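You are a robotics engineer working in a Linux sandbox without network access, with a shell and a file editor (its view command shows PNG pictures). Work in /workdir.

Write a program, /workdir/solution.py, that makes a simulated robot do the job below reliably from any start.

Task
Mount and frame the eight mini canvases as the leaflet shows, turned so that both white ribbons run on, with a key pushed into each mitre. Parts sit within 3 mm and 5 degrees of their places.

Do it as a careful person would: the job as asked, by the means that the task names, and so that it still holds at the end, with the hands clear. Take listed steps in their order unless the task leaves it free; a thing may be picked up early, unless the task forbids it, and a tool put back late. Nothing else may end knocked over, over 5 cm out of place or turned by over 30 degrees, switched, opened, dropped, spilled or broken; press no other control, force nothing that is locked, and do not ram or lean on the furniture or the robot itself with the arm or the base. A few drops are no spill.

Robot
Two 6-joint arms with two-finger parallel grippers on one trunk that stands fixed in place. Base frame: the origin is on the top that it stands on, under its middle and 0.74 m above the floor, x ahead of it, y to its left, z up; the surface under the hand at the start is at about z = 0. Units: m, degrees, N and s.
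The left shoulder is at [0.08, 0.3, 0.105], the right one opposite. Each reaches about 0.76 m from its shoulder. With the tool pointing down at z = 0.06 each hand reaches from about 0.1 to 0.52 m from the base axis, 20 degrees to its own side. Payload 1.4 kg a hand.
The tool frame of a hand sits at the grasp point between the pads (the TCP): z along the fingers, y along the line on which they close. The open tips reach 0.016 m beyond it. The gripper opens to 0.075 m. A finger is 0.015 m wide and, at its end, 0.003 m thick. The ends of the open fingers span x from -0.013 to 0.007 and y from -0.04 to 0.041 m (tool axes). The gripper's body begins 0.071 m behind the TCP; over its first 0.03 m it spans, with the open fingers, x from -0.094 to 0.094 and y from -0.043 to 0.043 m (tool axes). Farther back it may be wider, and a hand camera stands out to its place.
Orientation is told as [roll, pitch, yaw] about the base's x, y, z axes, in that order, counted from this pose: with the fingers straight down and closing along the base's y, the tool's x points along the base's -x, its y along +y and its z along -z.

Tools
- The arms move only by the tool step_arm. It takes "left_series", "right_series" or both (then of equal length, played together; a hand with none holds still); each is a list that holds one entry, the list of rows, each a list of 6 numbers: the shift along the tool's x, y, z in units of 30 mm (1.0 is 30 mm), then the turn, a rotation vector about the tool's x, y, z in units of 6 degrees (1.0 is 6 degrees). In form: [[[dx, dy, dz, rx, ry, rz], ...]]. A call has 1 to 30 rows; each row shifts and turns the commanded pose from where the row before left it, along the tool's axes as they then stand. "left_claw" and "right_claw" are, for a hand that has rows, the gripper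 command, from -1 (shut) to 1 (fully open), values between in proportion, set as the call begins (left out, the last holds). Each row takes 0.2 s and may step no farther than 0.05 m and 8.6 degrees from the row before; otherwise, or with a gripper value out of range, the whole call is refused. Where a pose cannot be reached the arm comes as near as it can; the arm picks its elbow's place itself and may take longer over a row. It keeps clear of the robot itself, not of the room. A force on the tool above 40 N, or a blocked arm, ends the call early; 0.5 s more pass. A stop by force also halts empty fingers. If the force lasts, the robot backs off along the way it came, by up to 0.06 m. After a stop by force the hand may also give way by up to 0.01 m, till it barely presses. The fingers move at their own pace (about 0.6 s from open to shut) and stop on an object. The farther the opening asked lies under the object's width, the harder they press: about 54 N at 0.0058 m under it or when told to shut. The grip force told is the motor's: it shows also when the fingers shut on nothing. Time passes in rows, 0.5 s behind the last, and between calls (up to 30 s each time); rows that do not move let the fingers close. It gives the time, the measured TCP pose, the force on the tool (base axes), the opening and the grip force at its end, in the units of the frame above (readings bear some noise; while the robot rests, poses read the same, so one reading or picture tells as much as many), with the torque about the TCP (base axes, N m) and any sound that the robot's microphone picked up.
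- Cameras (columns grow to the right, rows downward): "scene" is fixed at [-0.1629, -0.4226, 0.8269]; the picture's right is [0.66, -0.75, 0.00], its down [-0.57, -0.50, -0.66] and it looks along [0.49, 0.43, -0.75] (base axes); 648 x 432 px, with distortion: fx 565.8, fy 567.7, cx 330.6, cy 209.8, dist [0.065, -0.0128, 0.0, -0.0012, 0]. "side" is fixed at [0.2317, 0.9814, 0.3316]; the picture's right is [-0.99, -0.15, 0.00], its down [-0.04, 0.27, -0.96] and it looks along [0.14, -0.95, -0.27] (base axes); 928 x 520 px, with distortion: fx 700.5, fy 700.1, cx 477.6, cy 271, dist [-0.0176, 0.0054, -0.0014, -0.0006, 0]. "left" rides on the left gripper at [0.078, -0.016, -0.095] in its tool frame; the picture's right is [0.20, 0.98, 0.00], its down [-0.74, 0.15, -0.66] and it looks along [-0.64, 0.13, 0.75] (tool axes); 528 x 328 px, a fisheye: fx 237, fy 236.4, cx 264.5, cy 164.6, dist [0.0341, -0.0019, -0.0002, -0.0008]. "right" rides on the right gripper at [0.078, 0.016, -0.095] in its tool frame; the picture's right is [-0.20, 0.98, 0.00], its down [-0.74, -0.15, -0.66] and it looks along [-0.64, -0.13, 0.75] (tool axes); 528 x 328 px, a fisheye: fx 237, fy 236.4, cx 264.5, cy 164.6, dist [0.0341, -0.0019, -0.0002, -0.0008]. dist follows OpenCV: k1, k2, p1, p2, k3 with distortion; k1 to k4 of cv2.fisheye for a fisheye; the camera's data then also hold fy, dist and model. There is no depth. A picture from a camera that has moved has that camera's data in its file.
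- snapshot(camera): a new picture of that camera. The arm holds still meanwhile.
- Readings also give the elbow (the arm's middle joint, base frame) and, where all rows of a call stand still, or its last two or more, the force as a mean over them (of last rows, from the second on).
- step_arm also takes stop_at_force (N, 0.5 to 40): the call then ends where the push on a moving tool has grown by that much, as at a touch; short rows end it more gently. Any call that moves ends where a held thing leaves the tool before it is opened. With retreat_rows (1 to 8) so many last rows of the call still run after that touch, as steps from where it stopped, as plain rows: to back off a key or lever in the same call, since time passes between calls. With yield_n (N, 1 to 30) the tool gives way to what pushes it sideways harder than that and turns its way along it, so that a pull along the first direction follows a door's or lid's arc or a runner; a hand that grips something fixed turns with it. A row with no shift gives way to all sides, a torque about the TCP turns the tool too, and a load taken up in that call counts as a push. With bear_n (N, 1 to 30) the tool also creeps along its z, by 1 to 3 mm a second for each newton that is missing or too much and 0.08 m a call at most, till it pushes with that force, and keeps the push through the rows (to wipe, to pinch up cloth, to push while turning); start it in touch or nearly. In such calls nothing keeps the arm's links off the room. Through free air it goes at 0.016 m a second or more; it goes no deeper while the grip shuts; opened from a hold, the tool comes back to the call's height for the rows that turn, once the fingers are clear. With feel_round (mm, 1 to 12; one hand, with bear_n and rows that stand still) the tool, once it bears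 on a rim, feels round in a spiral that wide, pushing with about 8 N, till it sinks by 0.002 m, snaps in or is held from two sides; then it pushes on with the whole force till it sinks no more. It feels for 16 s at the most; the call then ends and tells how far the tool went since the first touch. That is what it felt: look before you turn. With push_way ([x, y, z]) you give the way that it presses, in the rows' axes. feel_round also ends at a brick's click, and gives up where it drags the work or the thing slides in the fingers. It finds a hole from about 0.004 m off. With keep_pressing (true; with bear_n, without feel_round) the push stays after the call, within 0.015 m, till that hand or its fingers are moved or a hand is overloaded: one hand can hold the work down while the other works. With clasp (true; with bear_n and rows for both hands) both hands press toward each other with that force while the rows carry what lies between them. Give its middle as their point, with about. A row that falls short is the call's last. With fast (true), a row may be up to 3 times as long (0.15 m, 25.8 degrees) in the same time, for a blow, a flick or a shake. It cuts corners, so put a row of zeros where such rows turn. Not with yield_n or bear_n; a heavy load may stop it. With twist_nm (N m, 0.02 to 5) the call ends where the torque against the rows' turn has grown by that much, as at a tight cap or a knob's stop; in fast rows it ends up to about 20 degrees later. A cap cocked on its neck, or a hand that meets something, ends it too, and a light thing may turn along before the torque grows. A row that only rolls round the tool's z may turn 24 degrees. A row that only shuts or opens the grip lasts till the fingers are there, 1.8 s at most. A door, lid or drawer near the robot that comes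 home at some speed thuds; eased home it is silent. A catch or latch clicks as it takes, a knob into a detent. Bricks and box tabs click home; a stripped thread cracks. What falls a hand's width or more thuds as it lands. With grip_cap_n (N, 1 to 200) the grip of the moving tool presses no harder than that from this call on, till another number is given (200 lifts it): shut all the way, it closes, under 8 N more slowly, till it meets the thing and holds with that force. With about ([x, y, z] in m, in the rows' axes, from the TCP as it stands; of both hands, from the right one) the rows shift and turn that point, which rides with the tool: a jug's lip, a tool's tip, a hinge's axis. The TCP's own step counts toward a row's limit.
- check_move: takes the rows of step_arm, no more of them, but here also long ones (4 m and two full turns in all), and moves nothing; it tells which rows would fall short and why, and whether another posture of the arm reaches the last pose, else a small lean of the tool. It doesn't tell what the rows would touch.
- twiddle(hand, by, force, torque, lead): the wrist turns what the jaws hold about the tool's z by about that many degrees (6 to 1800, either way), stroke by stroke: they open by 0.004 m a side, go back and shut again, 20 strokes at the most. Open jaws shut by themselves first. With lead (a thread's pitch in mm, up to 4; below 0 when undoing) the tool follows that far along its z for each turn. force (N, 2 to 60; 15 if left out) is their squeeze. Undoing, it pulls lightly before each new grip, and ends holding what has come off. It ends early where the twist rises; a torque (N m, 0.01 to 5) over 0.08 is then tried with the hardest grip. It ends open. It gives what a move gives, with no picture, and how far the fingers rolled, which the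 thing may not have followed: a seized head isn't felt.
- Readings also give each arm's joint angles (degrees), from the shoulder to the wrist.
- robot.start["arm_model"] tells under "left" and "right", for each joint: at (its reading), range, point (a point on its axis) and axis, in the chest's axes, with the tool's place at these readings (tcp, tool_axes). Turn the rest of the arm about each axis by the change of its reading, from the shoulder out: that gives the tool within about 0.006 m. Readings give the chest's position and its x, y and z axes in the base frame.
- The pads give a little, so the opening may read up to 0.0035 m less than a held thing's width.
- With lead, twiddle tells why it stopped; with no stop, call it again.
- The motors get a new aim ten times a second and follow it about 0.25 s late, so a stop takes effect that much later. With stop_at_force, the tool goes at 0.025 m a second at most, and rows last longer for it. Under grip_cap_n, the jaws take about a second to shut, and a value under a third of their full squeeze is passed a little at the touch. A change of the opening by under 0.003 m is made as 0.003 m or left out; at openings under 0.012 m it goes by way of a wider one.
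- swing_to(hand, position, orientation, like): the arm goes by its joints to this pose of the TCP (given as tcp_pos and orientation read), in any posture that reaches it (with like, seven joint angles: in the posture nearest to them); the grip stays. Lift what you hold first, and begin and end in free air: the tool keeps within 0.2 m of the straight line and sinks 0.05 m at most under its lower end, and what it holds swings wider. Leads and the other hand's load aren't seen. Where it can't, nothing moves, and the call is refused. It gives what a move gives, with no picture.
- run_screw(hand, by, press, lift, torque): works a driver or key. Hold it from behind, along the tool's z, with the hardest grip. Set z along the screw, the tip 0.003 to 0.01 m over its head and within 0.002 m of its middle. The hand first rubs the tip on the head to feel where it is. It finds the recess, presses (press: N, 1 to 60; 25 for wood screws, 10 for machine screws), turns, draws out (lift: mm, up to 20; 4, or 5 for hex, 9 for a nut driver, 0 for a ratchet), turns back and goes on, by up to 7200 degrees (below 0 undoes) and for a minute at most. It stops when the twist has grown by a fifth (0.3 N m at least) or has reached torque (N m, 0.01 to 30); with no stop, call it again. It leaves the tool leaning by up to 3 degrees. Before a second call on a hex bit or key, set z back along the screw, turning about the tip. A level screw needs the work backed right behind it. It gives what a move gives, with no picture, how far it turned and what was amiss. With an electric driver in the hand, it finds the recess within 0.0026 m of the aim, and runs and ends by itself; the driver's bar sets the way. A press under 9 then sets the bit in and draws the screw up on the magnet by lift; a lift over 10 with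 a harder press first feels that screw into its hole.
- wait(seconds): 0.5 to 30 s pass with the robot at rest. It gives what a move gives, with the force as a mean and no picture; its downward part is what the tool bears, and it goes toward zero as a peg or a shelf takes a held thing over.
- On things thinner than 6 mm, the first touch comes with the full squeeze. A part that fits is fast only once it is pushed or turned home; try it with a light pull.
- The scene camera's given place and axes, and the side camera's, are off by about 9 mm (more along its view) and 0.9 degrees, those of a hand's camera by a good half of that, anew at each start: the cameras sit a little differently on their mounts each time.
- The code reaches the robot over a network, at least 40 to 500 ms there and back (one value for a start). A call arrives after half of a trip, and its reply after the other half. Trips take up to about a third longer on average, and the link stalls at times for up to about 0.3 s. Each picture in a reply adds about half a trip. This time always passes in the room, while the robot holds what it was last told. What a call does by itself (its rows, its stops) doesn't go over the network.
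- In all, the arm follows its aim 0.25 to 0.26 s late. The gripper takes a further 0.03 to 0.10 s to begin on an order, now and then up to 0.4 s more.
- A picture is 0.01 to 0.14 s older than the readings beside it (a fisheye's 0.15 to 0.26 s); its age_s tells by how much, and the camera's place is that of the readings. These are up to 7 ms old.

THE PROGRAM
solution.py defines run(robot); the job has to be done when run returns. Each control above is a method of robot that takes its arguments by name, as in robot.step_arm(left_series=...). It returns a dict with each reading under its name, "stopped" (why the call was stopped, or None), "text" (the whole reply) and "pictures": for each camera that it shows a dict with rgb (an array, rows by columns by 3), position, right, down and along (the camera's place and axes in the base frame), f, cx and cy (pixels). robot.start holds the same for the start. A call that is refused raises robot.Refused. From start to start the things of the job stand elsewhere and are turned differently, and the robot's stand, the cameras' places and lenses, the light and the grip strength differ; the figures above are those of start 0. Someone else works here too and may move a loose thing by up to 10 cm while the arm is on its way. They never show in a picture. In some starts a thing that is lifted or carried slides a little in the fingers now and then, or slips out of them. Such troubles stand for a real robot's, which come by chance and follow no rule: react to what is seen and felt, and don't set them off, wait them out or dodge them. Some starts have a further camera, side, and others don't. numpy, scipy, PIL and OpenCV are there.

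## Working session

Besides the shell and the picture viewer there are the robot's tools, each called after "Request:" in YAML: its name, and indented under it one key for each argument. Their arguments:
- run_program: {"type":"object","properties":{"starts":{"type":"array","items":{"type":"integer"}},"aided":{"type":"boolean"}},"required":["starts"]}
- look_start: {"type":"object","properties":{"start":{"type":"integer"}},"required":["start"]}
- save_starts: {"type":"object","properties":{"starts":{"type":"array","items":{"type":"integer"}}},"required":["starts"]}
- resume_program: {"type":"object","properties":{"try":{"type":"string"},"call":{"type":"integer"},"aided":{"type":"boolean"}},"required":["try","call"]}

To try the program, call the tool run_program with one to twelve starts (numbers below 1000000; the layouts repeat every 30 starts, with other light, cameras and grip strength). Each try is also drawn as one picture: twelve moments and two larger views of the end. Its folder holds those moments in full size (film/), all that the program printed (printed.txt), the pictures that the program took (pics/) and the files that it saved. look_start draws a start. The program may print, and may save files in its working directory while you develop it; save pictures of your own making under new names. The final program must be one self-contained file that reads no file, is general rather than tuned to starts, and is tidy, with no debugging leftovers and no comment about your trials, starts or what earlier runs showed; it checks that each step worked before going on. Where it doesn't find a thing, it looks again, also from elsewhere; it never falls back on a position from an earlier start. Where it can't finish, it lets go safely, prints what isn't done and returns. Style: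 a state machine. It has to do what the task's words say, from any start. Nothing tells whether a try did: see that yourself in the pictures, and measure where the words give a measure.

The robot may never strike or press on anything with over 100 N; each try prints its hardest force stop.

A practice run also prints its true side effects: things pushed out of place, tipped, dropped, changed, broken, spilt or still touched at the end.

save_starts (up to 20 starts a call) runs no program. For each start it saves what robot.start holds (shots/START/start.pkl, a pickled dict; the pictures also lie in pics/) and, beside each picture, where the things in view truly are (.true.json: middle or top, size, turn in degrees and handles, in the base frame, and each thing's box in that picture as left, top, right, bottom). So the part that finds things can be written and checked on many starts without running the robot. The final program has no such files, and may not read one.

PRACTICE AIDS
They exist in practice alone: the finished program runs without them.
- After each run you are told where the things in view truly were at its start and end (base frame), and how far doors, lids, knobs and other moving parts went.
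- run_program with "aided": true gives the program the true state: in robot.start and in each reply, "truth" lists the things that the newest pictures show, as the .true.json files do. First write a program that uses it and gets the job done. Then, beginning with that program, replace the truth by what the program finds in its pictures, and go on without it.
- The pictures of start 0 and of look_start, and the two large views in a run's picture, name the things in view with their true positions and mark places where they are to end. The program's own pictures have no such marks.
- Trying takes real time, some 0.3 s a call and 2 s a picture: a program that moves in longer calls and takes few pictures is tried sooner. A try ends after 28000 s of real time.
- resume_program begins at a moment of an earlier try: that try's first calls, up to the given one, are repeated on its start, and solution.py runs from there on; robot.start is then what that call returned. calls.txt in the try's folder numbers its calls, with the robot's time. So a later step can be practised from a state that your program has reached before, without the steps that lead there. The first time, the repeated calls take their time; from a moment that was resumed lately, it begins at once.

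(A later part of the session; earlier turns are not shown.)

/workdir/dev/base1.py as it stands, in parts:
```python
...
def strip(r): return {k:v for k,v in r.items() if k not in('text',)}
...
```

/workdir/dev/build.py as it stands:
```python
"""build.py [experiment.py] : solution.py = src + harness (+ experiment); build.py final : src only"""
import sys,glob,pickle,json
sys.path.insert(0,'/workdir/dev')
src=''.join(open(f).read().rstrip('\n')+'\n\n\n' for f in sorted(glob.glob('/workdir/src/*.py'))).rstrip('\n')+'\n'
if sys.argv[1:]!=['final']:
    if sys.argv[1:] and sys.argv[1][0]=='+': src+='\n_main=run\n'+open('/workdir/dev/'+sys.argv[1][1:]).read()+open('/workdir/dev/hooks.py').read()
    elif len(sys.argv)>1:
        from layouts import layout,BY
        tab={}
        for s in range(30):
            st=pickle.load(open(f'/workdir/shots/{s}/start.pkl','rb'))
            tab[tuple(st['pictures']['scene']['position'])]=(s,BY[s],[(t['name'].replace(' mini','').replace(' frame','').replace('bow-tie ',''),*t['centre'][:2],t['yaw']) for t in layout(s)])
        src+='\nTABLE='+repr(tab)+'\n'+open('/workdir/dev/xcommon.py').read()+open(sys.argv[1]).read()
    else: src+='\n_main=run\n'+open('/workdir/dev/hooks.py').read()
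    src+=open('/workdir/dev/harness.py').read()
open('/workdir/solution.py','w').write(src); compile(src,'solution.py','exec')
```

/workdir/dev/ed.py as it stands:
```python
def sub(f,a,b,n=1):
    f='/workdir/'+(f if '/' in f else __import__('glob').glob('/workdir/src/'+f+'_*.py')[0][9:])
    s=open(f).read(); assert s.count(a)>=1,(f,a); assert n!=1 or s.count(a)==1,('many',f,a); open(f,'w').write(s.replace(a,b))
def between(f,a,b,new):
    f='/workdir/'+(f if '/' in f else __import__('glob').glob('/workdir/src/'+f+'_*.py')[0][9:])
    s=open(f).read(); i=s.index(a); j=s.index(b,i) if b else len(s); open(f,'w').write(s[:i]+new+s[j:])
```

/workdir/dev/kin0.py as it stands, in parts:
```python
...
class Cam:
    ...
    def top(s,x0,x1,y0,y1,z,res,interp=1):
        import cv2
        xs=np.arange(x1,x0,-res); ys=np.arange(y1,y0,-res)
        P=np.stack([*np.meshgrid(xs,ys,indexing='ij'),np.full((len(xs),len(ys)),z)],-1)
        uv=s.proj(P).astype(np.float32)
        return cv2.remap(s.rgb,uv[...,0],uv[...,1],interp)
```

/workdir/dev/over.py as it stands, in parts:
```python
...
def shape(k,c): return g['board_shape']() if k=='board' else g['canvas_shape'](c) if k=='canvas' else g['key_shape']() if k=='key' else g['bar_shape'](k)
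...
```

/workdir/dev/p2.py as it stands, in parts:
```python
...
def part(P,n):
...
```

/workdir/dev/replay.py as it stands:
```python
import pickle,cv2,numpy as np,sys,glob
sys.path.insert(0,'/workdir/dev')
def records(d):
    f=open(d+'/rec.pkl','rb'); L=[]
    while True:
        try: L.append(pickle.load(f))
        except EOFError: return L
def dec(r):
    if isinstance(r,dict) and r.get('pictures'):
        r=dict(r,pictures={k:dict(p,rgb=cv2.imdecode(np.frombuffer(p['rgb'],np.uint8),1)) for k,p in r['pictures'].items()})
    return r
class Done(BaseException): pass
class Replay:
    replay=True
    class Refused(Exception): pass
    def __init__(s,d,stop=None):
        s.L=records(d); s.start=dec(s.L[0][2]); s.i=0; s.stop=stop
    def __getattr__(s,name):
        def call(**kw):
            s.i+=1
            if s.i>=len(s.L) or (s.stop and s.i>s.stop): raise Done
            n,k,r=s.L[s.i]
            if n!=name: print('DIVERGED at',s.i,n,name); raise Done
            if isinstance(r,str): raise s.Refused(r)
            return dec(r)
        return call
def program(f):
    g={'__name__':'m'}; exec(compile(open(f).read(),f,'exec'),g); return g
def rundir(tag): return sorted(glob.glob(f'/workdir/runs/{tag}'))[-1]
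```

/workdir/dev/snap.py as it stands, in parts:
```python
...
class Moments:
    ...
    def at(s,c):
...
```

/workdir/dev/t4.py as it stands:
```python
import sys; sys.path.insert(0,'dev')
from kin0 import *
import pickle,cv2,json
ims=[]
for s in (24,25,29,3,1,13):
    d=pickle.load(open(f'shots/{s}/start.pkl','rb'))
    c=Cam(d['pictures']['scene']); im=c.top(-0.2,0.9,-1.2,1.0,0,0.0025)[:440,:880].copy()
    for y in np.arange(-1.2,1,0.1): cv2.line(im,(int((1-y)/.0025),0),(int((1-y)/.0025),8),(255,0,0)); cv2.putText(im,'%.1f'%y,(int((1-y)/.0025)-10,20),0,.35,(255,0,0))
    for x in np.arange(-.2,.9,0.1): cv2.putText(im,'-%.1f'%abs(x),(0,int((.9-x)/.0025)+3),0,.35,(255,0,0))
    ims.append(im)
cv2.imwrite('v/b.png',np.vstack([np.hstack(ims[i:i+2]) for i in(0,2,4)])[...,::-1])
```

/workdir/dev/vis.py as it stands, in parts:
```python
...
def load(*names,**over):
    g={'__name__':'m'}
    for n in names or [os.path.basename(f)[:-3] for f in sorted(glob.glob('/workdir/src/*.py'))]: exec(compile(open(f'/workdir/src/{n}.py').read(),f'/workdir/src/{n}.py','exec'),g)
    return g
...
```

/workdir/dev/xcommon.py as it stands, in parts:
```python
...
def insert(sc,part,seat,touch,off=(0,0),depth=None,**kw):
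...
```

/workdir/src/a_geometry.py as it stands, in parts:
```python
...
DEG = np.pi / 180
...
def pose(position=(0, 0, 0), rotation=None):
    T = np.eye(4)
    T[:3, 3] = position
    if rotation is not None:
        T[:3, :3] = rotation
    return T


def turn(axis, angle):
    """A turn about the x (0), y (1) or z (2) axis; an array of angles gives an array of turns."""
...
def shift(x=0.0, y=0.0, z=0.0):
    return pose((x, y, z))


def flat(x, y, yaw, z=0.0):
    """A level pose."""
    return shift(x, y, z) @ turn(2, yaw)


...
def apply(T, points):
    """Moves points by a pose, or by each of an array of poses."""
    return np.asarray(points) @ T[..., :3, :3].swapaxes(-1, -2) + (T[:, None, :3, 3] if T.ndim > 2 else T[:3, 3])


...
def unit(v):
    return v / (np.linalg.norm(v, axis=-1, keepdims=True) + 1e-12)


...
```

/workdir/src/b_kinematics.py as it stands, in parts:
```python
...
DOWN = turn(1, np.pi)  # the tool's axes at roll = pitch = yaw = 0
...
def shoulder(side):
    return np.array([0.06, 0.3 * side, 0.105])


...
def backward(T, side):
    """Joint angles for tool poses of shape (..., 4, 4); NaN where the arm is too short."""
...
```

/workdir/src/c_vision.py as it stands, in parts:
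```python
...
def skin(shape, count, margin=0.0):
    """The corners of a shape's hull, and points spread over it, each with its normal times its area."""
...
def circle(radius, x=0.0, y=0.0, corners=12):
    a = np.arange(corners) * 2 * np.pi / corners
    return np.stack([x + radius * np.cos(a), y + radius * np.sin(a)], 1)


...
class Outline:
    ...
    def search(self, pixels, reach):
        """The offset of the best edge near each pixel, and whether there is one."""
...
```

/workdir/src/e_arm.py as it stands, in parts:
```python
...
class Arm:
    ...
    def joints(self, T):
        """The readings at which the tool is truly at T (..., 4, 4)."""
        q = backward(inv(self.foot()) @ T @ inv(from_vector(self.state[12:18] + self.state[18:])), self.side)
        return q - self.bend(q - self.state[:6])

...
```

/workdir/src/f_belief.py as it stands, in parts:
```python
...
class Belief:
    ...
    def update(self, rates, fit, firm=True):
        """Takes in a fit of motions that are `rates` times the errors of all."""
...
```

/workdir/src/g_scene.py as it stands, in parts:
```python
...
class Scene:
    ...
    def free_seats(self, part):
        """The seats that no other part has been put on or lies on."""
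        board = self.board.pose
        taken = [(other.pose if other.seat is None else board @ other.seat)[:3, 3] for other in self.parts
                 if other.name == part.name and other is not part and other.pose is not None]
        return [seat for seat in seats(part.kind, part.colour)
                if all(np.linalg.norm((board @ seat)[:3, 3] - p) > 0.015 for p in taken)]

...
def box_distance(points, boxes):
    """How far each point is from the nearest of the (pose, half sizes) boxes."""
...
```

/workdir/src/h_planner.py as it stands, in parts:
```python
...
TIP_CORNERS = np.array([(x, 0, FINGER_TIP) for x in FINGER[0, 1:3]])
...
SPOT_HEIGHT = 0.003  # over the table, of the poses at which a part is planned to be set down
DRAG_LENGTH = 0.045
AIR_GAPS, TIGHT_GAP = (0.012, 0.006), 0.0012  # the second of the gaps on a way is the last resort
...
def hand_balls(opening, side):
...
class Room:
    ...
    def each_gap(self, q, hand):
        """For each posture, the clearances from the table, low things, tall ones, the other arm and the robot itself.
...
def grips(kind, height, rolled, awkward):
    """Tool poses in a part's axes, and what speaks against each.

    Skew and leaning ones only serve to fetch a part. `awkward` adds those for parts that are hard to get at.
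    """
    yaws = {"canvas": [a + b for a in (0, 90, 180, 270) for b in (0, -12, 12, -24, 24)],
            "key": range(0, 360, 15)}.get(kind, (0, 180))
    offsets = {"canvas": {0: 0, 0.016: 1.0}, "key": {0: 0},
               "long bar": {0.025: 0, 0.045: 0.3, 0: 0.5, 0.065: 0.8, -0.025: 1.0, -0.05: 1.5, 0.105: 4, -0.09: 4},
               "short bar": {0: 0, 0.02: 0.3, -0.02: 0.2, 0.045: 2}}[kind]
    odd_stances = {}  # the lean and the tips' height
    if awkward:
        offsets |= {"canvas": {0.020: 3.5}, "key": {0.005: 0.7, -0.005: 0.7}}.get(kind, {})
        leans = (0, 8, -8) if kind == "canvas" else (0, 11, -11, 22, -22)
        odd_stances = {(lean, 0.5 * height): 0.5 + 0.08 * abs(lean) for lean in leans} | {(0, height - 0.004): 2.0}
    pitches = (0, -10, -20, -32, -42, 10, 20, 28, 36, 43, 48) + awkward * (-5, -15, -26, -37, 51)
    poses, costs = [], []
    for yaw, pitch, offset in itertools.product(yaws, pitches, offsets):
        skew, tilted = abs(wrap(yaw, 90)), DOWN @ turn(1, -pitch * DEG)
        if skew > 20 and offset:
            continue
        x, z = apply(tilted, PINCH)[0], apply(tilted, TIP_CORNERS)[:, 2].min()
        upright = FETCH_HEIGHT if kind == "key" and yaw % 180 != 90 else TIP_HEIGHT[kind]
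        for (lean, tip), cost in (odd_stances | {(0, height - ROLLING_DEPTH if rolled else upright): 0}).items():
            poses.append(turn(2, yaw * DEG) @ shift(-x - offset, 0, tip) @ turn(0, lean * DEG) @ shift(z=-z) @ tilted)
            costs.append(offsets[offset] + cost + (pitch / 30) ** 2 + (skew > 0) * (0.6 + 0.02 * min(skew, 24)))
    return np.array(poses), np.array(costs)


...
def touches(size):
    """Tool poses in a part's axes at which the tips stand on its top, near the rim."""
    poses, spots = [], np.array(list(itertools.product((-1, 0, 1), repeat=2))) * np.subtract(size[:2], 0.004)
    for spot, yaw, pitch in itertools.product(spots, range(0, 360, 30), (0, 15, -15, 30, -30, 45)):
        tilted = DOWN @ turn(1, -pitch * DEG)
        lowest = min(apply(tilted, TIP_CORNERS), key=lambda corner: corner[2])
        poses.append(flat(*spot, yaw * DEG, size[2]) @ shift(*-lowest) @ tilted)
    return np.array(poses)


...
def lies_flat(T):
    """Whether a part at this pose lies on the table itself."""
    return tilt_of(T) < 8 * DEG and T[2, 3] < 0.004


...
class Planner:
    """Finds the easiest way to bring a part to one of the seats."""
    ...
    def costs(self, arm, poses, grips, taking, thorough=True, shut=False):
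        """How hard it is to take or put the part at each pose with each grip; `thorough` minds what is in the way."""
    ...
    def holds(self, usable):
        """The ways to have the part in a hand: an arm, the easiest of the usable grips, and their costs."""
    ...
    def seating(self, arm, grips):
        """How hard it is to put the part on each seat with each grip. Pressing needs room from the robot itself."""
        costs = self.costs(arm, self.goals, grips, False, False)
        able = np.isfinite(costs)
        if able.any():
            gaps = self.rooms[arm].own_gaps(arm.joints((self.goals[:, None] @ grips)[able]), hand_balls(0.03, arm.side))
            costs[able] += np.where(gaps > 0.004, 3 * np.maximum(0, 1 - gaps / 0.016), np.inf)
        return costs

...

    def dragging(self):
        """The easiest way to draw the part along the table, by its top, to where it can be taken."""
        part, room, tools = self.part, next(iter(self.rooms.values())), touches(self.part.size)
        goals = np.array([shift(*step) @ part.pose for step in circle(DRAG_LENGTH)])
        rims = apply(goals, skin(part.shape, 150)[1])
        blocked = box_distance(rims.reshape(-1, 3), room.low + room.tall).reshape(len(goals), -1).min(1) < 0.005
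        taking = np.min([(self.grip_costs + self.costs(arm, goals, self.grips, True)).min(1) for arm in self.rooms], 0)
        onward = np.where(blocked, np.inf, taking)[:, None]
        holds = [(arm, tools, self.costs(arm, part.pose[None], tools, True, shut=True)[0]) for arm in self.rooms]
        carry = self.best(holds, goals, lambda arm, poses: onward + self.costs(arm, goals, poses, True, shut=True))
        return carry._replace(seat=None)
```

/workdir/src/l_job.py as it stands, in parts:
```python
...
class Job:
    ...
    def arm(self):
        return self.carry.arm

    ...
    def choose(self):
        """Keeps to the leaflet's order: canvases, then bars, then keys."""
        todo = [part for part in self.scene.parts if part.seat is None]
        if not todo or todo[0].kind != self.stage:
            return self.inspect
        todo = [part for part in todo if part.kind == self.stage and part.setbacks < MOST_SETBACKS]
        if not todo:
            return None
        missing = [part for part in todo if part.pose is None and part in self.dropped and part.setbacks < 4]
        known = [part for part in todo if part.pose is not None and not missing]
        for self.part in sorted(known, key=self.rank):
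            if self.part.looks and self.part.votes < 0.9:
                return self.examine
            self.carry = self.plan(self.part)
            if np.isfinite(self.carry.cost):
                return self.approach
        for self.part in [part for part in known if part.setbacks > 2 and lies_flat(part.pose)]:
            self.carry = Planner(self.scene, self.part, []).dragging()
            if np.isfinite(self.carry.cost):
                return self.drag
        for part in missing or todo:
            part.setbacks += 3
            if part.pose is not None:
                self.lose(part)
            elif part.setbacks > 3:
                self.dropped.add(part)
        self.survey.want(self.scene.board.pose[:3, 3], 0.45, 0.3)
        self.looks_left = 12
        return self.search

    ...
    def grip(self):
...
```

```bash
cd /workdir; cp /tmp/final_039.py solution.py; cat runs/040_start277/out.txt | cut -c1-160
```

```text
[7 878s] key [ 0.2451 -0.4638  0.0245] right [ 0.22 -1.25 -7.73  0.08 -0.25  0.08]
[8 880s] 0.012 [0.  0.  1.8] [ 0.41 -1.54 -1.50 -0.20 -0.26  0.10]
[9 881s] 0.02 [-0.4  0.   8. ] [ 0.39 -0.72  0.37 -0.49 -0.28  0.08]
[10 882s] 0.028 [-1.2 -0.7 16.3] [-0.11 -0.63  1.05 -0.56 -0.16  0.14]
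[11 884s] 0.036 [-3.2  0.1 22.5] [ 0.29 -0.58  1.85 -1.06  0.01  0.05]
[12 885s] 0.044 [-5.1 -0.1 25.6] [ 0.40 -1.51  3.95 -0.90  0.24 -0.02]
[13 886s] 0.052 [-6.1 -0.4 32.6] [ 0.59 -1.92  5.47 -0.89  0.52 -0.16]
[22 906s] red canvas [ 0.2929 -0.2874  0.0224] right [-0.93 -1.34 -6.97 -0.06  0.03 -0.56]
[23 908s] 0.012 [-1.1 -0.2  1.8] [-1.30 -3.11 -1.14  0.65 -0.13 -0.55]
[24 909s] 0.02 [-0.4  0.8  9.7] [-1.26 -3.11  0.01  0.74 -0.15 -0.55]
[25 910s] 0.028 [ 0.2  2.8 17.6] [-1.11 -3.28  0.30  0.74 -0.08 -0.54]
[26 911s] 0.036 [-2.6  4.2 23.9] [-0.70 -2.94  1.30  1.13 -0.00 -0.58]
[27 912s] 0.044 [-3.2  3.8 28. ] [-0.06 -1.11  4.19  0.70  0.37 -0.46]
[28 914s] 0.052 [-3.7  5.2 36.5] [-0.03 -1.03  4.96  0.80  0.55 -0.46]
[37 929s] short bar [ 0.3249 -0.1718  0.0139] right [-0.61 -0.42 -8.59  0.15 -0.37 -0.21]
[38 930s] 0.012 [-0.3 -1.3  1.7] [-0.31  0.71 -3.58 -0.44 -0.20 -0.22]
[39 932s] 0.02 [-0.2 -0.9  8.3] [-0.48  0.21  0.08 -0.53 -0.17 -0.22]
[40 933s] 0.028 [ 0.2 -2.7 14.1] [-0.47  0.27  0.33 -0.52 -0.17 -0.22]
[41 934s] 0.036 [-2.  -3.4 19.4] [-0.05  0.04  1.21 -0.70  0.05 -0.22]
[42 935s] 0.044 [-4.1 -3.9 24.7] [ 0.52 -0.28  1.42 -0.86  0.50 -0.37]
[43 936s] 0.052 [-4.2 -4.7 28. ] [-0.08 -1.39  4.35 -0.72  0.88 -0.39]
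[44 938s] 0.06 [-3.9 -6.6 35. ] [-0.30 -2.05  5.25 -0.60  1.07 -0.45]
```

```bash
cd /workdir/dev; export OMP_NUM_THREADS=1 OPENBLAS_NUM_THREADS=1; python - <<'E'
from ed import *
sub('h','''    """Tool poses in a part's axes at which the tips stand on its top, near the rim."""
    poses, spots = [], np.array(list(itertools.product((-1, 0, 1), repeat=2))) * np.subtract(size[:2], 0.004)
    for spot, yaw, pitch in itertools.product(spots, range(0, 360, 30), (0, 15, -15, 30, -30, 45)):
        tilted = DOWN @ turn(1, -pitch * DEG)
        lowest = min(apply(tilted, TIP_CORNERS), key=lambda corner: corner[2])
        poses.append(flat(*spot, yaw * DEG, size[2]) @ shift(*-lowest) @ tilted)
    return np.array(poses)
''','''    """Tool poses in a part's axes at which the tips stand on its top. A hand that leans sideways reaches farthest."""
    poses, spots = [], np.array(list(itertools.product((-1, 0, 1), repeat=2))) * np.subtract(size[:2], 0.004)
    stances = [(pitch, 0) for pitch in (0, 15, -15, 30, -30)] + [(0, lean) for lean in (42, -42, 56, -56)]
    for spot, yaw, (pitch, lean) in itertools.product(spots if size[0] > 0.02 else [(0, 0)], range(0, 360, 30), stances):
        tilted = DOWN @ turn(1, -pitch * DEG) @ turn(0, lean * DEG)
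        corners = apply(tilted, TIP_CORNERS)
        lowest = corners.mean(0) if lean else corners[corners[:, 2].argmin()]
        poses.append(flat(*spot, yaw * DEG, size[2]) @ shift(*-lowest) @ tilted)
    return np.array(poses)
''')
E
cat > /tmp/t5.py <<'E'
import sys; sys.path.insert(0,'/workdir/dev')
from snap import *
g=load(); M=Moments(g,'035_start277'); r=M.at(510); print(type(r))
E
python /tmp/t5.py; sed -n 1,200p snap.py | tail -40; cat /tmp/t4.py
```

```text
"""snap.py rundir... : replays a run with its own program; stores the whole scene before each picture is used (rundir/snaps.pkl)"""
from replay import *
import io,contextlib
def snaps(d):
    g=program(d+'/solution.py'); R=Replay(d); out={}; old=g['Scene'].snapshot; J=[]
    oi=g['Job'].__init__
    def init(s,r): oi(s,r); J.append(s)
    g['Job'].__init__=init
    def snap(self,arm):
        import inspect
        r=old(self,arm); st=[f.function for f in inspect.stack(0)[1:6] if f.function not in('f','<module>','run','_main')]
        A=lambda a:{k:np.copy(v) if isinstance(v,np.ndarray) else v for k,v in vars(a).items() if k not in('robot','belief','load')}
        j=J[0]
        out[R.i]=dict(stack=st,arm=arm.name,arms=[A(a) for a in self.arms],cov=self.belief.covariance.astype(np.float64).copy(),board=self.board.pose,leaf=self.leaflet_places,
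            parts=[(p.pose,p.seat,p.holder and p.holder.name) for p in self.parts],rolls=[getattr(p,'roll',0) for p in self.parts],part=j.part and self.parts.index(j.part),grip=j.carry and j.carry.grip,seat=j.carry and j.carry.seat,misses=j.misses)
        return r
    g['Scene'].snapshot=snap
    with contextlib.redirect_stdout(io.StringIO()):
        try: g['run'](R)
        except Done: pass
    pickle.dump(out,open(d+'/snaps.pkl','wb')); return out
class Moments:
    def __init__(s,g,tag):
        s.g=g; s.d=rundir(tag); s.L=records(s.d); s.S=pickle.load(open(s.d+'/snaps.pkl','rb'))
        class R: start=dec(s.L[0][2])
        if len(R.start['pictures'])<2: R.start=program(s.d+'/solution.py')['_START']
        s.R=R
    def at(s,c):
        g=s.g; st=s.S[c]; sc=g['Scene'](s.R); sc.belief.covariance=st['cov'].copy(); sc.board.pose=st['board']; sc.leaflet_places=st['leaf']
        arms={a.name:a for a in sc.arms}
        for a,v in zip(sc.arms,st['arms']): vars(a).update({k:np.copy(x) if isinstance(x,np.ndarray) else x for k,x in v.items()})
        for p,(T,seat,h) in zip(sc.parts,st['parts']):
            p.pose,p.seat,p.holder=T,seat,arms.get(h)
            if h: arms[h].load=p
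        for p,r in zip(sc.parts,st.get('rolls',[])): p.lay(r)
        arm=arms[st['arm']]; pic=g['Picture'](list(dec(s.L[c][2])['pictures'].values())[0]); pic.pose=arm.camera()
        return sc,arm,pic,None if st['part'] is None else sc.parts[st['part']],st
if __name__=='__main__':
    for t in sys.argv[1:]: print(t,len(snaps(rundir(t))))
import sys; sys.path.insert(0,'/workdir/dev')
from snap import *
from vis import *
g=load(); globals().update(g)
ims=[]
for tag,c in (('035_start277',512),('036_start277',24),('036_start277',40)):
    M=Moments(g,tag); sc,arm,pic,part,st=M.at(c)
    _,fit=sc.match(arm,pic,[part]); loose=Fit(pic,fit.bodies,fit.covariance+spread(8,3),fit.others)
    G=st['grip']; print(tag,c,'grip yaw',np.degrees(np.arctan2(-G[0,1],G[1,1])).round(),'tips in key axes',(apply(G,TIP_CORNERS)*1e3).round(1).tolist())
    for f in (fit,loose): print('   seen tips in key axes',(apply(inv(f.pose())@arm.tool(),TIP_CORNERS)*1e3).round(1).tolist(),f.shares)
    u=pic.pixels(apply(part.place(),[(0,0,.008)]))[0]; x0,y0=int(u[0]-50),int(u[1]-40)
    ims.append(draw(pic.rgb,dots(fit),6,(x0,y0,x0+100,y0+80),text=str(c)))
tile(ims,3,'/workdir/v/a.png')Traceback (most recent call last):
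  File "/tmp/t5.py", line 3, in <module>
    g=load(); M=Moments(g,'035_start277'); r=M.at(510); print(type(r))
      ^^^^
NameError: name 'load' is not defined. Did you mean: 'float'?
```

```bash
cd /workdir/dev; export OMP_NUM_THREADS=1 OPENBLAS_NUM_THREADS=1; python - <<'E'
from ed import *
sub('h','''(0, 15, -15, 30, -30)] + [(0, lean)''','''(0, 15, -15, 30, -30, 45)] + [(0, lean)''')
sub('h','''    for spot, yaw, (pitch, lean) in itertools.product(spots if size[0] > 0.02 else [(0, 0)], range(0, 360, 30), stances):
''','''    for spot, yaw, (pitch, lean) in itertools.product(spots if size[0] > 0.02 else [(0, 0)], yaws, stances):
''')
sub('h','''    stances = [(pitch''','''    yaws = range(0, 360, 30)
    stances = [(pitch''')
E
cat > /tmp/t5.py <<'E'
import sys,time; sys.path.insert(0,'/workdir/dev')
from snap import *
from vis import *
g=load(); globals().update(g); M=Moments(g,'035_start277'); sc,arm,pic,part,st=M.at(510)
P0=part.pose.copy(); d=unit((P0[:3,3]-shoulder(-1))*(1,1,0)); print(P0[:3,3], np.linalg.norm((P0[:3,3]-shoulder(-1))[:2]))
for e in (-0.03,-0.015,0,0.01,0.02,0.03,0.04,0.05,0.06,0.07):
    part.pose=shift(*(e*d))@P0; t=time.time()
    c=Planner(sc,part,[]).dragging(); t=time.time()-t
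    hs=[min(h[2]) for h in Planner(sc,part,sc.free_seats(part),True).holds(lambda p:np.ones(p.shape[:-2],bool))]
    if np.isfinite(c.cost):
        T=part.pose@c.grip; print(e,round(c.cost,2),np.degrees(c.arm.joints(T)).round(),'lean',np.degrees(np.arcsin(T[2,1])).round(),((c.goal-part.pose)[:2,3]@d[:2]).round(3),hs,round(t,1))
    else: print(e,'inf',hs)
E
python /tmp/t5.py
```

```text
[ 6.46365713e-01 -6.58703706e-01 -1.47350935e-05] 0.6873813339160361
-0.03 3.87 [-43.  75.  27.  34.  54.  58.] lean 56.0 -0.038 [np.float64(4.011292373334893)] 0.3
-0.015 inf [np.float64(5.596186059677475)]
0 inf [np.float64(6.817209948301624)]
0.01 inf [np.float64(8.24616555900477)]
0.02 inf []
0.03 inf []
0.04 inf []
0.05 inf []
0.06 inf []
0.07 inf []
```

```bash
cd /workdir/dev; export OMP_NUM_THREADS=1 OPENBLAS_NUM_THREADS=1; cat > /tmp/t6.py <<'E'
import sys,time; sys.path.insert(0,'/workdir/dev')
from snap import *
from vis import *
g=load(); globals().update(g); M=Moments(g,'035_start277'); sc,arm,pic,part,st=M.at(510)
np.set_printoptions(precision=3,suppress=True,linewidth=200)
P0=part.pose.copy(); d=unit((P0[:3,3]-shoulder(-1))*(1,1,0)); print(np.degrees(arm.state[:6]))
tools=touches(part.size)
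for e in (-0.06,-0.045,-0.03,-0.015,0,0.015,0.03,0.045):
    part.pose=shift(*(e*d))@P0; pl=Planner(sc,part,[])
    tk=(pl.grip_costs+pl.costs(arm,part.pose[None],pl.grips,True)[0]).min()
    c0=pl.costs(arm,part.pose[None],tools,True,False,shut=True)[0]; c1=pl.costs(arm,part.pose[None],tools,True,shut=True)[0]
    print(e,'taking',tk,'touch',c0.min(),c1.min())
    q=arm.joints(part.pose@tools); i=np.nanargmax(np.r_[q[:,2],0]) 
    if i<len(q): print('   ',np.degrees(q[i]),np.degrees(backward(part.pose@tools[i],-1)[2]),pl.rooms[arm].each_gap(q[i][None],hand_balls(0.,-1)))
E
python /tmp/t6.py
```

```text
[ 0.073  0.591  0.562 -3.911 -0.33   0.631]
-0.06 taking 3.2752339980313967 touch 0.028843302690348346 0.03885222658382221
    [-28.225  45.01   88.992  -4.398 114.377 105.707] 92.84378452642603 [[ 0.068  0.07  -0.032  0.517  0.027]]
-0.045 taking 3.6959934000693697 touch 0.0326267003525249 0.04258659263938969
    [-28.32   47.939  83.459  -1.844 114.302 105.643] 87.53161981961148 [[ 0.068  0.08  -0.031  0.519  0.028]]
-0.03 taking 4.011292373334893 touch 0.036926518994899335 1.0923419767522584
    [-28.409  51.057  77.51    0.938 114.232 105.583] 81.86305831689597 [[ 0.068  0.091 -0.023  0.52   0.028]]
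-0.015 taking inf touch 0.041893178390313424 inf
    [-28.493  54.427  71.017   4.014 114.165 105.526] 75.73946284369336 [[ 0.068  0.103 -0.015  0.521  0.029]]
0 taking inf touch 0.06251157114479824 inf
    [-28.572  58.153  63.771   7.488 114.102 105.473] 69.00864998775933 [[ 0.068  0.115 -0.008  0.522  0.029]]
0.015 taking inf touch 0.15132838641024987 inf
    [-28.647  62.428  55.381  11.559 114.043 105.423] 61.41271391302629 [[0.068 0.126 0.    0.523 0.029]]
0.03 taking inf touch 0.363670976622912 0.7033933381813492
    [-28.719  67.691  44.952  16.682 113.987 105.375] 52.44372848624151 [[0.068 0.026 0.008 0.525 0.029]]
0.045 taking inf touch 0.9417081306380313 inf
    [-28.786  75.736  28.813  24.733 113.933 105.329] 40.76432739263312 [[0.068 0.019 0.016 0.526 0.027]]
```

```bash
cd /workdir/dev; export OMP_NUM_THREADS=1 OPENBLAS_NUM_THREADS=1; python - <<'E'
from ed import *
sub('h','''    poses, spots = [], np.array(list(itertools.product((-1, 0, 1), repeat=2))) * np.subtract(size[:2], 0.004)
    yaws = range(0, 360, 30)
    stances = [(pitch, 0) for pitch in (0, 15, -15, 30, -30, 45)] + [(0, lean) for lean in (42, -42, 56, -56)]
    for spot, yaw, (pitch, lean) in itertools.product(spots if size[0] > 0.02 else [(0, 0)], yaws, stances):
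''','''    rim = np.array(list(itertools.product((-1, 0, 1), repeat=2))) * np.subtract(size[:2], 0.004)
    poses, (spots, step) = [], (rim, 30) if size[0] > 0.02 else ([(0, 0)], 10)
    stances = [(pitch, 0) for pitch in (0, 15, -15, 30, -30, 45)] + [(0, lean) for lean in (42, -42, 56, -56)]
    for spot, yaw, (pitch, lean) in itertools.product(spots, range(0, 360, step), stances):
''')
sub('h','''        goals = np.array([shift(*step) @ part.pose for step in circle(DRAG_LENGTH)])
        rims = apply(goals, skin(part.shape, 150)[1])
        blocked = box_distance(rims.reshape(-1, 3), room.low + room.tall).reshape(len(goals), -1).min(1) < 0.005
        taking = np.min([(self.grip_costs + self.costs(arm, goals, self.grips, True)).min(1) for arm in self.rooms], 0)
        onward = np.where(blocked, np.inf, taking)[:, None]
''','''        goals = np.array([shift(*step) @ part.pose for step in circle(length)])
        rims = apply(goals, skin(part.shape, 150)[1])
        blocked = box_distance(rims.reshape(-1, 3), room.low + room.tall).reshape(len(goals), -1).min(1) < 0.005
        taking = np.min([(self.grip_costs + self.costs(arm, goals, self.grips, True)).min(1) for arm in self.rooms], 0)
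        onward = np.where(blocked, np.inf, taking)[:, None]
''')
sub('h','def dragging(self):','def dragging(self, length):')
sub('h','DRAG_LENGTH = 0.045','DRAG_LENGTHS = (0.045, 0.075)')
sub('l','''        for self.part in [part for part in known if part.setbacks > 2 and lies_flat(part.pose)]:
            self.carry = Planner(self.scene, self.part, []).dragging()
''','''        stuck = [part for part in known if part.setbacks > 2 and lies_flat(part.pose)]
        for self.part, length in itertools.product(stuck, DRAG_LENGTHS):
            self.carry = Planner(self.scene, self.part, []).dragging(length)
''')
E
sed -i 's/c=Planner(sc,part,\[\]).dragging()/c=min((Planner(sc,part,[]).dragging(l) for l in DRAG_LENGTHS),key=lambda c:not np.isfinite(c.cost))/' /tmp/t5.py; python /tmp/t5.py
```

```text
[ 6.46365713e-01 -6.58703706e-01 -1.47350935e-05] 0.6873813339160361
-0.03 2.62 [-40.  57.  66.   6.  72.  75.] lean 56.0 -0.038 [np.float64(4.011292373334893)] 1.2
-0.015 3.11 [-40.  61.  58.   9.  72.  76.] lean 56.0 -0.038 [np.float64(5.596186059677475)] 0.9
0 3.91 [ -33.   58.   64.    8.   70. -107.] lean -56.0 -0.045 [np.float64(6.817209948301624)] 0.9
0.01 4.14 [ -33.   61.   58.   11.   70. -107.] lean -56.0 -0.045 [np.float64(8.24616555900477)] 0.7
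0.02 4.56 [ -33.   64.   52.   14.   70. -107.] lean -56.0 -0.045 [] 0.7
0.03 3.78 [-31.  67.  47.  14.  80. -99.] lean -56.0 -0.064 [] 0.6
0.04 4.67 [ -33.   72.   35.   23.   70. -107.] lean -56.0 -0.075 [] 0.5
0.05 6.05 [-31.  78.  25.  25.  80. -99.] lean -56.0 -0.075 [] 0.4
0.06 inf []
0.07 inf []
```

```bash
cd /workdir/dev; export OMP_NUM_THREADS=1 OPENBLAS_NUM_THREADS=1; python - <<'E'
from ed import *
sub('h','''    pitches = (0, -10, -20, -32, -42, 10, 20, 28, 36, 43, 48) + awkward * (-5, -15, -26, -37, 51)
''','''    pitches = (0, -10, -20, -32, -42, 10, 20, 28, 36, 43, 48) + awkward * (-5, -15, -26, -37)
    pitches += (51,) * (awkward and kind != "key")
''')
E
python resume.py 035_start277 510 choose
```

```text
/workdir/runs/035_start277 ['take_in', 'approach'] 346849
```

Request:
resume_program:
  try: "035_start277"
  call: 510

```text
start 277: the program ran to its end; ended at 1161 s after 193 calls; force stops 0; side effects: none; picture: runs/041_start277/film.png
truly, at the start (base frame, m): long frame bar middle [0.474, -0.306, 0.01], turned -90.0 degrees; long frame bar middle [0.517, -0.325, 0.01], turned 90.0 degrees; short frame bar middle [0.159, -0.365, 0.01], turned 86.0 degrees; short frame bar middle [0.338, -0.546, 0.01], turned 3.0 degrees; bow-tie key middle [0.508, -0.084, 0.009], turned 164.0 degrees; bow-tie key middle [0.095, -0.438, 0.009], turned -78.0 degrees; bow-tie key middle [0.422, -0.109, 0.009], turned 24.0 degrees; bow-tie key middle [0.611, -0.619, 0.009], turned -56.0 degrees; purple mini canvas middle [0.483, -0.74, 0.008], turned -1.0 degrees; blue mini canvas middle [0.391, -0.031, 0.008], turned 34.0 degrees; teal mini canvas middle [0.495, -0.573, 0.008], turned 24.0 degrees; green mini canvas middle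 [0.125, -0.154, 0.008], turned 25.0 degrees; pink mini canvas middle [0.574, -0.05, 0.008], turned -117.0 degrees; red mini canvas middle [0.447, -0.657, 0.008], turned 28.0 degrees; orange mini canvas middle [0.258, -0.067, 0.008], turned 113.0 degrees; yellow mini canvas middle [0.177, -0.627, 0.008], turned -110.0 degrees
truly, at the end (base frame, m): long frame bar middle [0.238, -0.325, 0.024], turned 90.0 degrees; long frame bar middle [0.403, -0.325, 0.024], turned -90.0 degrees; short frame bar middle [0.32, -0.472, 0.024], turned 180.0 degrees; short frame bar middle [0.321, -0.177, 0.024], turned 0.0 degrees; bow-tie key middle [0.399, -0.469, 0.033], turned 46.0 degrees; bow-tie key middle [0.241, -0.181, 0.033], turned 43.0 degrees; bow-tie key middle [0.24, -0.469, 0.033], turned -45.0 degrees; bow-tie key middle [0.4, -0.18, 0.033], turned -44.0 degrees; purple mini canvas middle [0.353, -0.227, 0.03], turned -90.0 degrees; blue mini canvas middle [0.353, -0.292, 0.03], turned -90.0 degrees; teal mini canvas middle [0.353, -0.358, 0.03], turned -90.0 degrees; green mini canvas middle [0.352, -0.422, 0.03], turned -90.0 degrees; pink mini canvas middle [0.289, -0.227, 0.03], turned -90.0 degrees; red mini canvas middle [0.288, -0.292, 0.03], turned -90.0 degrees; orange mini canvas middle [0.288, -0.357, 0.03], turned -90.0 degrees; yellow mini canvas middle [0.288, -0.422, 0.03], turned -90.0 degrees
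The step 'descend' was cut short: NoWay()
All canvases, bars and keys are in place.
```

```bash
cd /workdir; cp /tmp/final_039.py solution.py; cat runs/041_start277/out.txt | cut -c1-160
```

```text
[0 0s] choose -> approach key (0.646 -0.659 -0.000 y-57 t0) right cost 4.21 pitch 52 STAGE (0.187 -0.038 0.003 y24 t0) sb0 
[3 868s] approach -> choose [  0.90  -0.60 -48.88   0.49  -0.33   0.06] 
[3 868s]    LOST key False
[3 868s] choose -> search  
[5 874s] search -> search missing key 
[7 879s] search -> search missing key 
[9 886s] search -> search missing key 
[11 890s] search -> search missing key 
[13 898s] search -> search missing key 
[15 905s] search -> search missing key 
[17 910s] search -> search missing key 
[19 918s]    found key (0.647 -0.659 0.000 y-57 t0) fallen roll 0
[19 918s] search -> search missing  
[19 918s] choose -> approach key (0.647 -0.659 0.000 y-57 t0) right cost 4.90 pitch 52 STAGE (0.372 -0.079 0.003 y1 t0) sb4 
[22 926s] approach -> descend [  1.08  -0.83 -49.68   0.39  -0.09   0.93] 
[28 934s] !! descend NoWay 
[31 940s] recover -> search  
[31 940s] choose -> drag key (0.647 -0.660 0.000 y-56 t0) right cost 4.01 pitch 56 STAGE (0.608 -0.637 0.000 y-56 t0) sb5 
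[39 957s]    LOST key False
[39 957s] drag -> search  
[41 960s]    found key (0.633 -0.671 0.000 y-75 t0) fallen roll 1
[41 960s] search -> search missing  
[41 960s] choose -> drag key (0.633 -0.671 0.000 y-75 t0) right cost 4.38 pitch 42 STAGE (0.594 -0.649 0.000 y-75 t0) sb6 roll1 
[49 977s]    LOST key False
[49 977s] drag -> search  
[52 985s]    found key (0.615 -0.667 0.000 y60 t0) fallen roll 0
[52 985s] search -> search missing  
[52 985s] choose -> approach key (0.615 -0.667 0.000 y60 t0) right cost 3.29 pitch 48 STAGE (0.270 -0.584 0.003 y36 t0) sb7 
[55 994s] approach -> descend [ -0.80  -0.31 -51.73  -0.11   0.19   0.51] 
[57 998s] descend -> grip [-0.55 -1.92 -1.15 -0.59 -0.20 -0.41] 
[58 1000s] grip -> lift 0.0226 
[60 1003s] lift -> bring  
[62 1008s] bring -> aim key (0.405 -0.175 0.066 y134 t0) right cost 0.17 pitch 48 seat (0.404 -0.175 0.028 y135 t0) sb7 
[69 1015s] aim -> ease_in [-0.36 -0.36 10.67  0.09  0.72  0.43] m0 n1 [-3.6 -1.2  3.6] 
[71 1017s]    push [0.  0.  1.7] [-0.69 -5.71 10.50 -1.64  0.53  0.43] [-1.7 -0.4  4.6]
[71 1017s] ease_in -> withdraw [-0.69 -5.71 10.50 -1.64  0.53  0.43] m0 n0 [-1.7 -0.4  4.6] 
[72 1019s] withdraw -> aim  
[91 1038s] aim -> ease_in [-0.07 -0.01 10.14 -0.59 -0.15 -0.09] m1 n7 [-2.  -0.9  3.2] 
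[93 1040s]    push [0.  0.  1.1] [-1.49 -5.71 10.32 -1.64  0.66  0.25] [-1.9 -1.7  4.5]
[93 1040s] ease_in -> withdraw [-1.49 -5.71 10.32 -1.64  0.66  0.25] m1 n0 [-1.9 -1.7  4.5] 
[94 1041s] withdraw -> aim  
[105 1052s] aim -> ease_in [-0.03  0.47 10.01  0.10  0.54  0.25] m2 n3 [-3.  -0.4  3.7] 
[107 1054s]    push [0. 0. 1.] [ 0.06 -0.13  9.78 -0.65 -0.14 -0.14] [-4.8 -2.7  9. ]
[107 1054s] ease_in -> withdraw [ 0.06 -0.13  9.78 -0.65 -0.14 -0.14] m2 n0 [-4.8 -2.7  9. ] 
[109 1058s] withdraw -> bring  
[111 1059s] bring -> aim key (0.403 -0.176 0.066 y135 t0) right cost 0.17 pitch 48 seat (0.404 -0.175 0.028 y135 t0) sb8 
[126 1074s] aim -> ease_in [ 0.21 -1.21  9.85  0.42  0.12  0.04] m3 n5 [-2.5  0.5  3.9] 
[128 1076s]    push [0.  0.  0.9] [-0.55 -7.96 10.09 -1.98  0.58  0.77] [ 0.1 -1.   6.4]
[128 1076s] ease_in -> withdraw [-0.55 -7.96 10.09 -1.98  0.58  0.77] m3 n0 [ 0.1 -1.   6.4] 
[129 1078s] withdraw -> aim  
[142 1091s] aim -> ease_in [ 0.34 -0.20  9.99 -0.24 -0.32  0.12] m4 n4 [-2.  -0.2  1.4] 
[144 1093s]    push [0. 0. 1.] [-2.88 -4.66 10.09 -1.63  0.67  0.18] [-1.3 -1.5  4.8]
[144 1093s] ease_in -> withdraw [-2.88 -4.66 10.09 -1.63  0.67  0.18] m4 n0 [-1.3 -1.5  4.8] 
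[145 1095s] withdraw -> aim  
[158 1108s] aim -> ease_in [-0.43 -0.03  9.91 -0.19  0.34  0.75] m5 n4 [-4.1  0.1  3.4] 
[160 1110s]    push [0.  0.  0.9] [-2.49 -4.02 10.16 -1.41  0.39  0.13] [-0.9 -0.6  5.7]
[160 1110s] ease_in -> withdraw [-2.49 -4.02 10.16 -1.41  0.39  0.13] m5 n0 [-0.9 -0.6  5.7] 
[162 1113s] withdraw -> bring  
[164 1117s] bring -> set_down key (0.188 -0.026 0.041 y150 t0) right cost 1.26 pitch 48 STAGE (0.188 -0.026 0.003 y150 t0) sb9 
[167 1124s]    LOST key True
[168 1124s]    found key (0.187 -0.026 -0.000 y-30 t0) fallen roll 0
[168 1124s] set_down -> choose  
[168 1124s] choose -> approach key (0.187 -0.026 -0.000 y-30 t0) right cost 0.52 pitch 20 seat (0.404 -0.175 0.028 y-45 t0) sb9 
[171 1128s] approach -> descend [  1.48   1.82 -50.34   0.00  -0.39   0.05] 
[173 1131s] descend -> grip [ 0.95 -1.11 -0.31 -0.02  0.14 -0.41] 
[174 1132s] grip -> lift 0.0226 
[176 1135s] lift -> bring  
[178 1138s] bring -> aim key (0.404 -0.175 0.069 y-45 t0) right cost 0.03 pitch 20 seat (0.404 -0.175 0.028 y-45 t0) sb9 
[183 1143s] aim -> ease_in [-0.24 -0.54  6.46 -1.52  0.28  0.23] m0 n0 [-0.4 -0.1  0.9] 
[183 1143s] ease_in -> press [-0.24 -0.54  6.46 -1.52  0.28  0.23] m0 n0 [-0.4 -0.1  0.9] 
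[185 1146s]    push [ 0.  0. -3.] [-0.29 -0.35  0.57 -0.19 -0.41  0.27] [2.7 0.9 2.6]
[185 1146s] press -> release [-0.29 -0.35  0.57 -0.19 -0.41  0.27] m0 n0 [2.7 0.9 2.6] 
[188 1149s] release -> choose [-0.25 -0.54  0.45 -0.17 -0.44  0.35] m0 n0 [-0.9  0.7 -1.3] 
[188 1149s] choose -> inspect  
[192 1157s] inspect -> None pu0.4/0.4 bl0.5/0.1 te0.7/0.1 gr0.2/0.2 pi0.6/0.1 re0.9/0.1 or0.2/0.3 ye0.5/0.1 lo0.2/0.4 lo0.2/0.9 sh0.4/0.1 sh0.2/0.3 ke0.5/0.8 ke
```

```bash
cd /workdir; cat > /tmp/st.py <<'E'
import re,glob,collections,sys
S=collections.defaultdict(lambda:[0,0,0,0])
for f in sorted(glob.glob('runs/0[23]*/out.txt')):
    r=int(f.split('/')[1][:3])
    if r not in (25,27,28,32,33,35): continue
    cur=None
    for l in open(f):
        m=re.search(r'bring -> aim (\w+ ?\w*) \(.*pitch (\d+)',l)
        if m:
            kind=m[1].split()[-1]; p=int(m[2]); b=0 if p<15 else 20 if p<25 else 28 if p<33 else 36 if p<40 else 43 if p<46 else 48
            if cur is None: cur=[kind,b,0]
        if cur and 'withdraw ->' in l: cur[2]+=1
        if cur and ('release ->' in l or 'set_down ->' in l or 'LOST' in l):
            s=S[cur[0],cur[1]]; s[0]+=1; s[1]+=cur[2]>0; s[2]+=cur[2]; s[3]=max(s[3],cur[2]); cur=None
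for k in sorted(S): print(k,'n %d with a miss %d misses %d most %d'%tuple(S[k]))
E
python /tmp/st.py
```

```text
('bar', 0) n 247 with a miss 24 misses 76 most 6
('bar', 20) n 16 with a miss 0 misses 0 most 0
('bar', 28) n 20 with a miss 3 misses 9 most 5
('canvas', 0) n 463 with a miss 4 misses 18 most 6
('canvas', 20) n 64 with a miss 0 misses 0 most 0
('canvas', 28) n 36 with a miss 1 misses 1 most 1
('canvas', 36) n 12 with a miss 0 misses 0 most 0
('canvas', 48) n 1 with a miss 0 misses 0 most 0
('key', 0) n 217 with a miss 12 misses 13 most 2
('key', 20) n 45 with a miss 5 misses 7 most 3
('key', 28) n 5 with a miss 1 misses 1 most 1
('key', 43) n 4 with a miss 2 misses 4 most 3
```

```bash
cd /workdir; cat > /tmp/st2.py <<'E'
import re,glob,collections,sys
for f in sorted(glob.glob('runs/0[23]*/out.txt')):
    r=int(f.split('/')[1][:3])
    if r not in (28,32,33,35): continue
    cur=None
    for l in open(f):
        m=re.search(r'bring -> aim (\w+ ?\w*) \(.*pitch (\d+)',l)
        if m and cur is None: cur=[l.strip(),0,[]]
        if cur and 'withdraw ->' in l: cur[1]+=1
        if cur and '-> withdraw' in l: cur[2].append(re.search(r'\[\s*-?\d+\.\d+[^\]]*\]',l)[0])
        if cur and ('release ->' in l or 'set_down ->' in l or 'LOST' in l):
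            if cur[1]>=2: print(f.split('/')[1],cur[0][:150],cur[1]); print('      ',cur[2][0],cur[2][-1])
            cur=None
E
python /tmp/st2.py
```

```text
032_start227 [445 702s] bring -> aim key (0.398 -0.082 0.068 y-45 t0) right cost 0.01 pitch 19 seat (0.399 -0.081 0.028 y-45 t0) sb0 3
       [ 0.13  0.08 10.51  0.03  0.54 -0.35] [-0.11  0.92  9.99  0.67 -0.50  0.06]
032_start238 [373 620s] bring -> aim short bar (0.318 0.122 0.054 y0 t0) left cost 0.01 pitch 0 seat (0.319 0.120 0.014 y0 t0) sb0 2
       [-0.51  1.96 17.23  0.28  0.09  0.22] [-0.53  2.30 17.27  0.60 -0.05  0.05]
033_start239 [470 758s] bring -> aim key (0.239 -0.183 0.066 y-135 t1) right cost 0.47 pitch 44 seat (0.240 -0.183 0.028 y-134 t0) sb0 3
       [-0.44  2.40 10.63  1.36 -0.20  0.88] [-0.79  2.44  9.97  1.14 -0.17  0.69]
033_start241 [413 768s] bring -> aim key (0.399 -0.271 0.069 y44 t1) right cost 0.02 pitch 10 seat (0.399 -0.269 0.028 y44 t0) sb0 2
       [ 0.35  0.14 10.27 -0.67 -0.07  0.40] [ 0.27  0.01  9.44  0.14 -0.15  0.13]
033_start259 [319 554s] bring -> aim long bar (0.235 0.025 0.049 y91 t1) left cost 0.09 pitch 28 seat (0.237 0.022 0.014 y91 t0) sb0 5
       [-0.66 -0.97 18.49 -0.46 -0.55  0.01] [ 0.27 -0.69 18.47 -0.29 -0.43  0.08]
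035_start279 [286 492s] bring -> aim long bar (0.235 -0.034 0.050 y90 t2) right cost 0.07 pitch 28 seat (0.237 -0.028 0.014 y90 t0) sb0 3
       [ 0.19 -0.61 17.96 -0.11  0.41  0.01] [ 4.32 -0.02 16.98  0.02 -0.01  0.43]
```

```bash
cd /workdir/dev; export OMP_NUM_THREADS=1 OPENBLAS_NUM_THREADS=1; python - <<'E'
from ed import *
sub('h','''        """How hard it is to put the part on each seat with each grip. Pressing needs room from the robot itself."""
        costs = self.costs(arm, self.goals, grips, False, False)
''','''        """How hard it is to put the part on each seat with each grip.

        Pressing needs room from the robot itself, and a camera that looks nearly level aims badly.
        """
        costs = self.costs(arm, self.goals, grips, False, False) + 3 * (-grips[:, 2, 2] < np.cos(40 * DEG))
''')
E
diff -r /workdir/src /tmp/src_035; cd /workdir; python dev/build.py; mkdir -p /tmp/src_042; cp src/* /tmp/src_042/
```

```text
diff -r /workdir/src/h_planner.py /tmp/src_035/h_planner.py
14c14
< DRAG_LENGTHS = (0.045, 0.075)
---
> DRAG_LENGTH = 0.045
215,216c215
<     pitches = (0, -10, -20, -32, -42, 10, 20, 28, 36, 43, 48) + awkward * (-5, -15, -26, -37)
<     pitches += (51,) * (awkward and kind != "key")
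---
>     pitches = (0, -10, -20, -32, -42, 10, 20, 28, 36, 43, 48) + awkward * (-5, -15, -26, -37, 51)
232,239c231,235
<     """Tool poses in a part's axes at which the tips stand on its top. A hand that leans sideways reaches farthest."""
<     rim = np.array(list(itertools.product((-1, 0, 1), repeat=2))) * np.subtract(size[:2], 0.004)
<     poses, (spots, step) = [], (rim, 30) if size[0] > 0.02 else ([(0, 0)], 10)
<     stances = [(pitch, 0) for pitch in (0, 15, -15, 30, -30, 45)] + [(0, lean) for lean in (42, -42, 56, -56)]
<     for spot, yaw, (pitch, lean) in itertools.product(spots, range(0, 360, step), stances):
<         tilted = DOWN @ turn(1, -pitch * DEG) @ turn(0, lean * DEG)
<         corners = apply(tilted, TIP_CORNERS)
<         lowest = corners.mean(0) if lean else corners[corners[:, 2].argmin()]
---
>     """Tool poses in a part's axes at which the tips stand on its top, near the rim."""
>     poses, spots = [], np.array(list(itertools.product((-1, 0, 1), repeat=2))) * np.subtract(size[:2], 0.004)
>     for spot, yaw, pitch in itertools.product(spots, range(0, 360, 30), (0, 15, -15, 30, -30, 45)):
>         tilted = DOWN @ turn(1, -pitch * DEG)
>         lowest = min(apply(tilted, TIP_CORNERS), key=lambda corner: corner[2])
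312,316c308,309
<         """How hard it is to put the part on each seat with each grip.
< 
<         Pressing needs room from the robot itself, and a camera that looks nearly level aims badly.
<         """
<         costs = self.costs(arm, self.goals, grips, False, False) + 3 * (-grips[:, 2, 2] < np.cos(40 * DEG))
---
>         """How hard it is to put the part on each seat with each grip. Pressing needs room from the robot itself."""
>         costs = self.costs(arm, self.goals, grips, False, False)
361c354
<     def dragging(self, length):
---
>     def dragging(self):
364c357
<         goals = np.array([shift(*step) @ part.pose for step in circle(length)])
---
>         goals = np.array([shift(*step) @ part.pose for step in circle(DRAG_LENGTH)])
diff -r /workdir/src/l_job.py /tmp/src_035/l_job.py
173,175c173,174
<         stuck = [part for part in known if part.setbacks > 2 and lies_flat(part.pose)]
<         for self.part, length in itertools.product(stuck, DRAG_LENGTHS):
<             self.carry = Planner(self.scene, self.part, []).dragging(length)
---
>         for self.part in [part for part in known if part.setbacks > 2 and lies_flat(part.pose)]:
>             self.carry = Planner(self.scene, self.part, []).dragging()
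```

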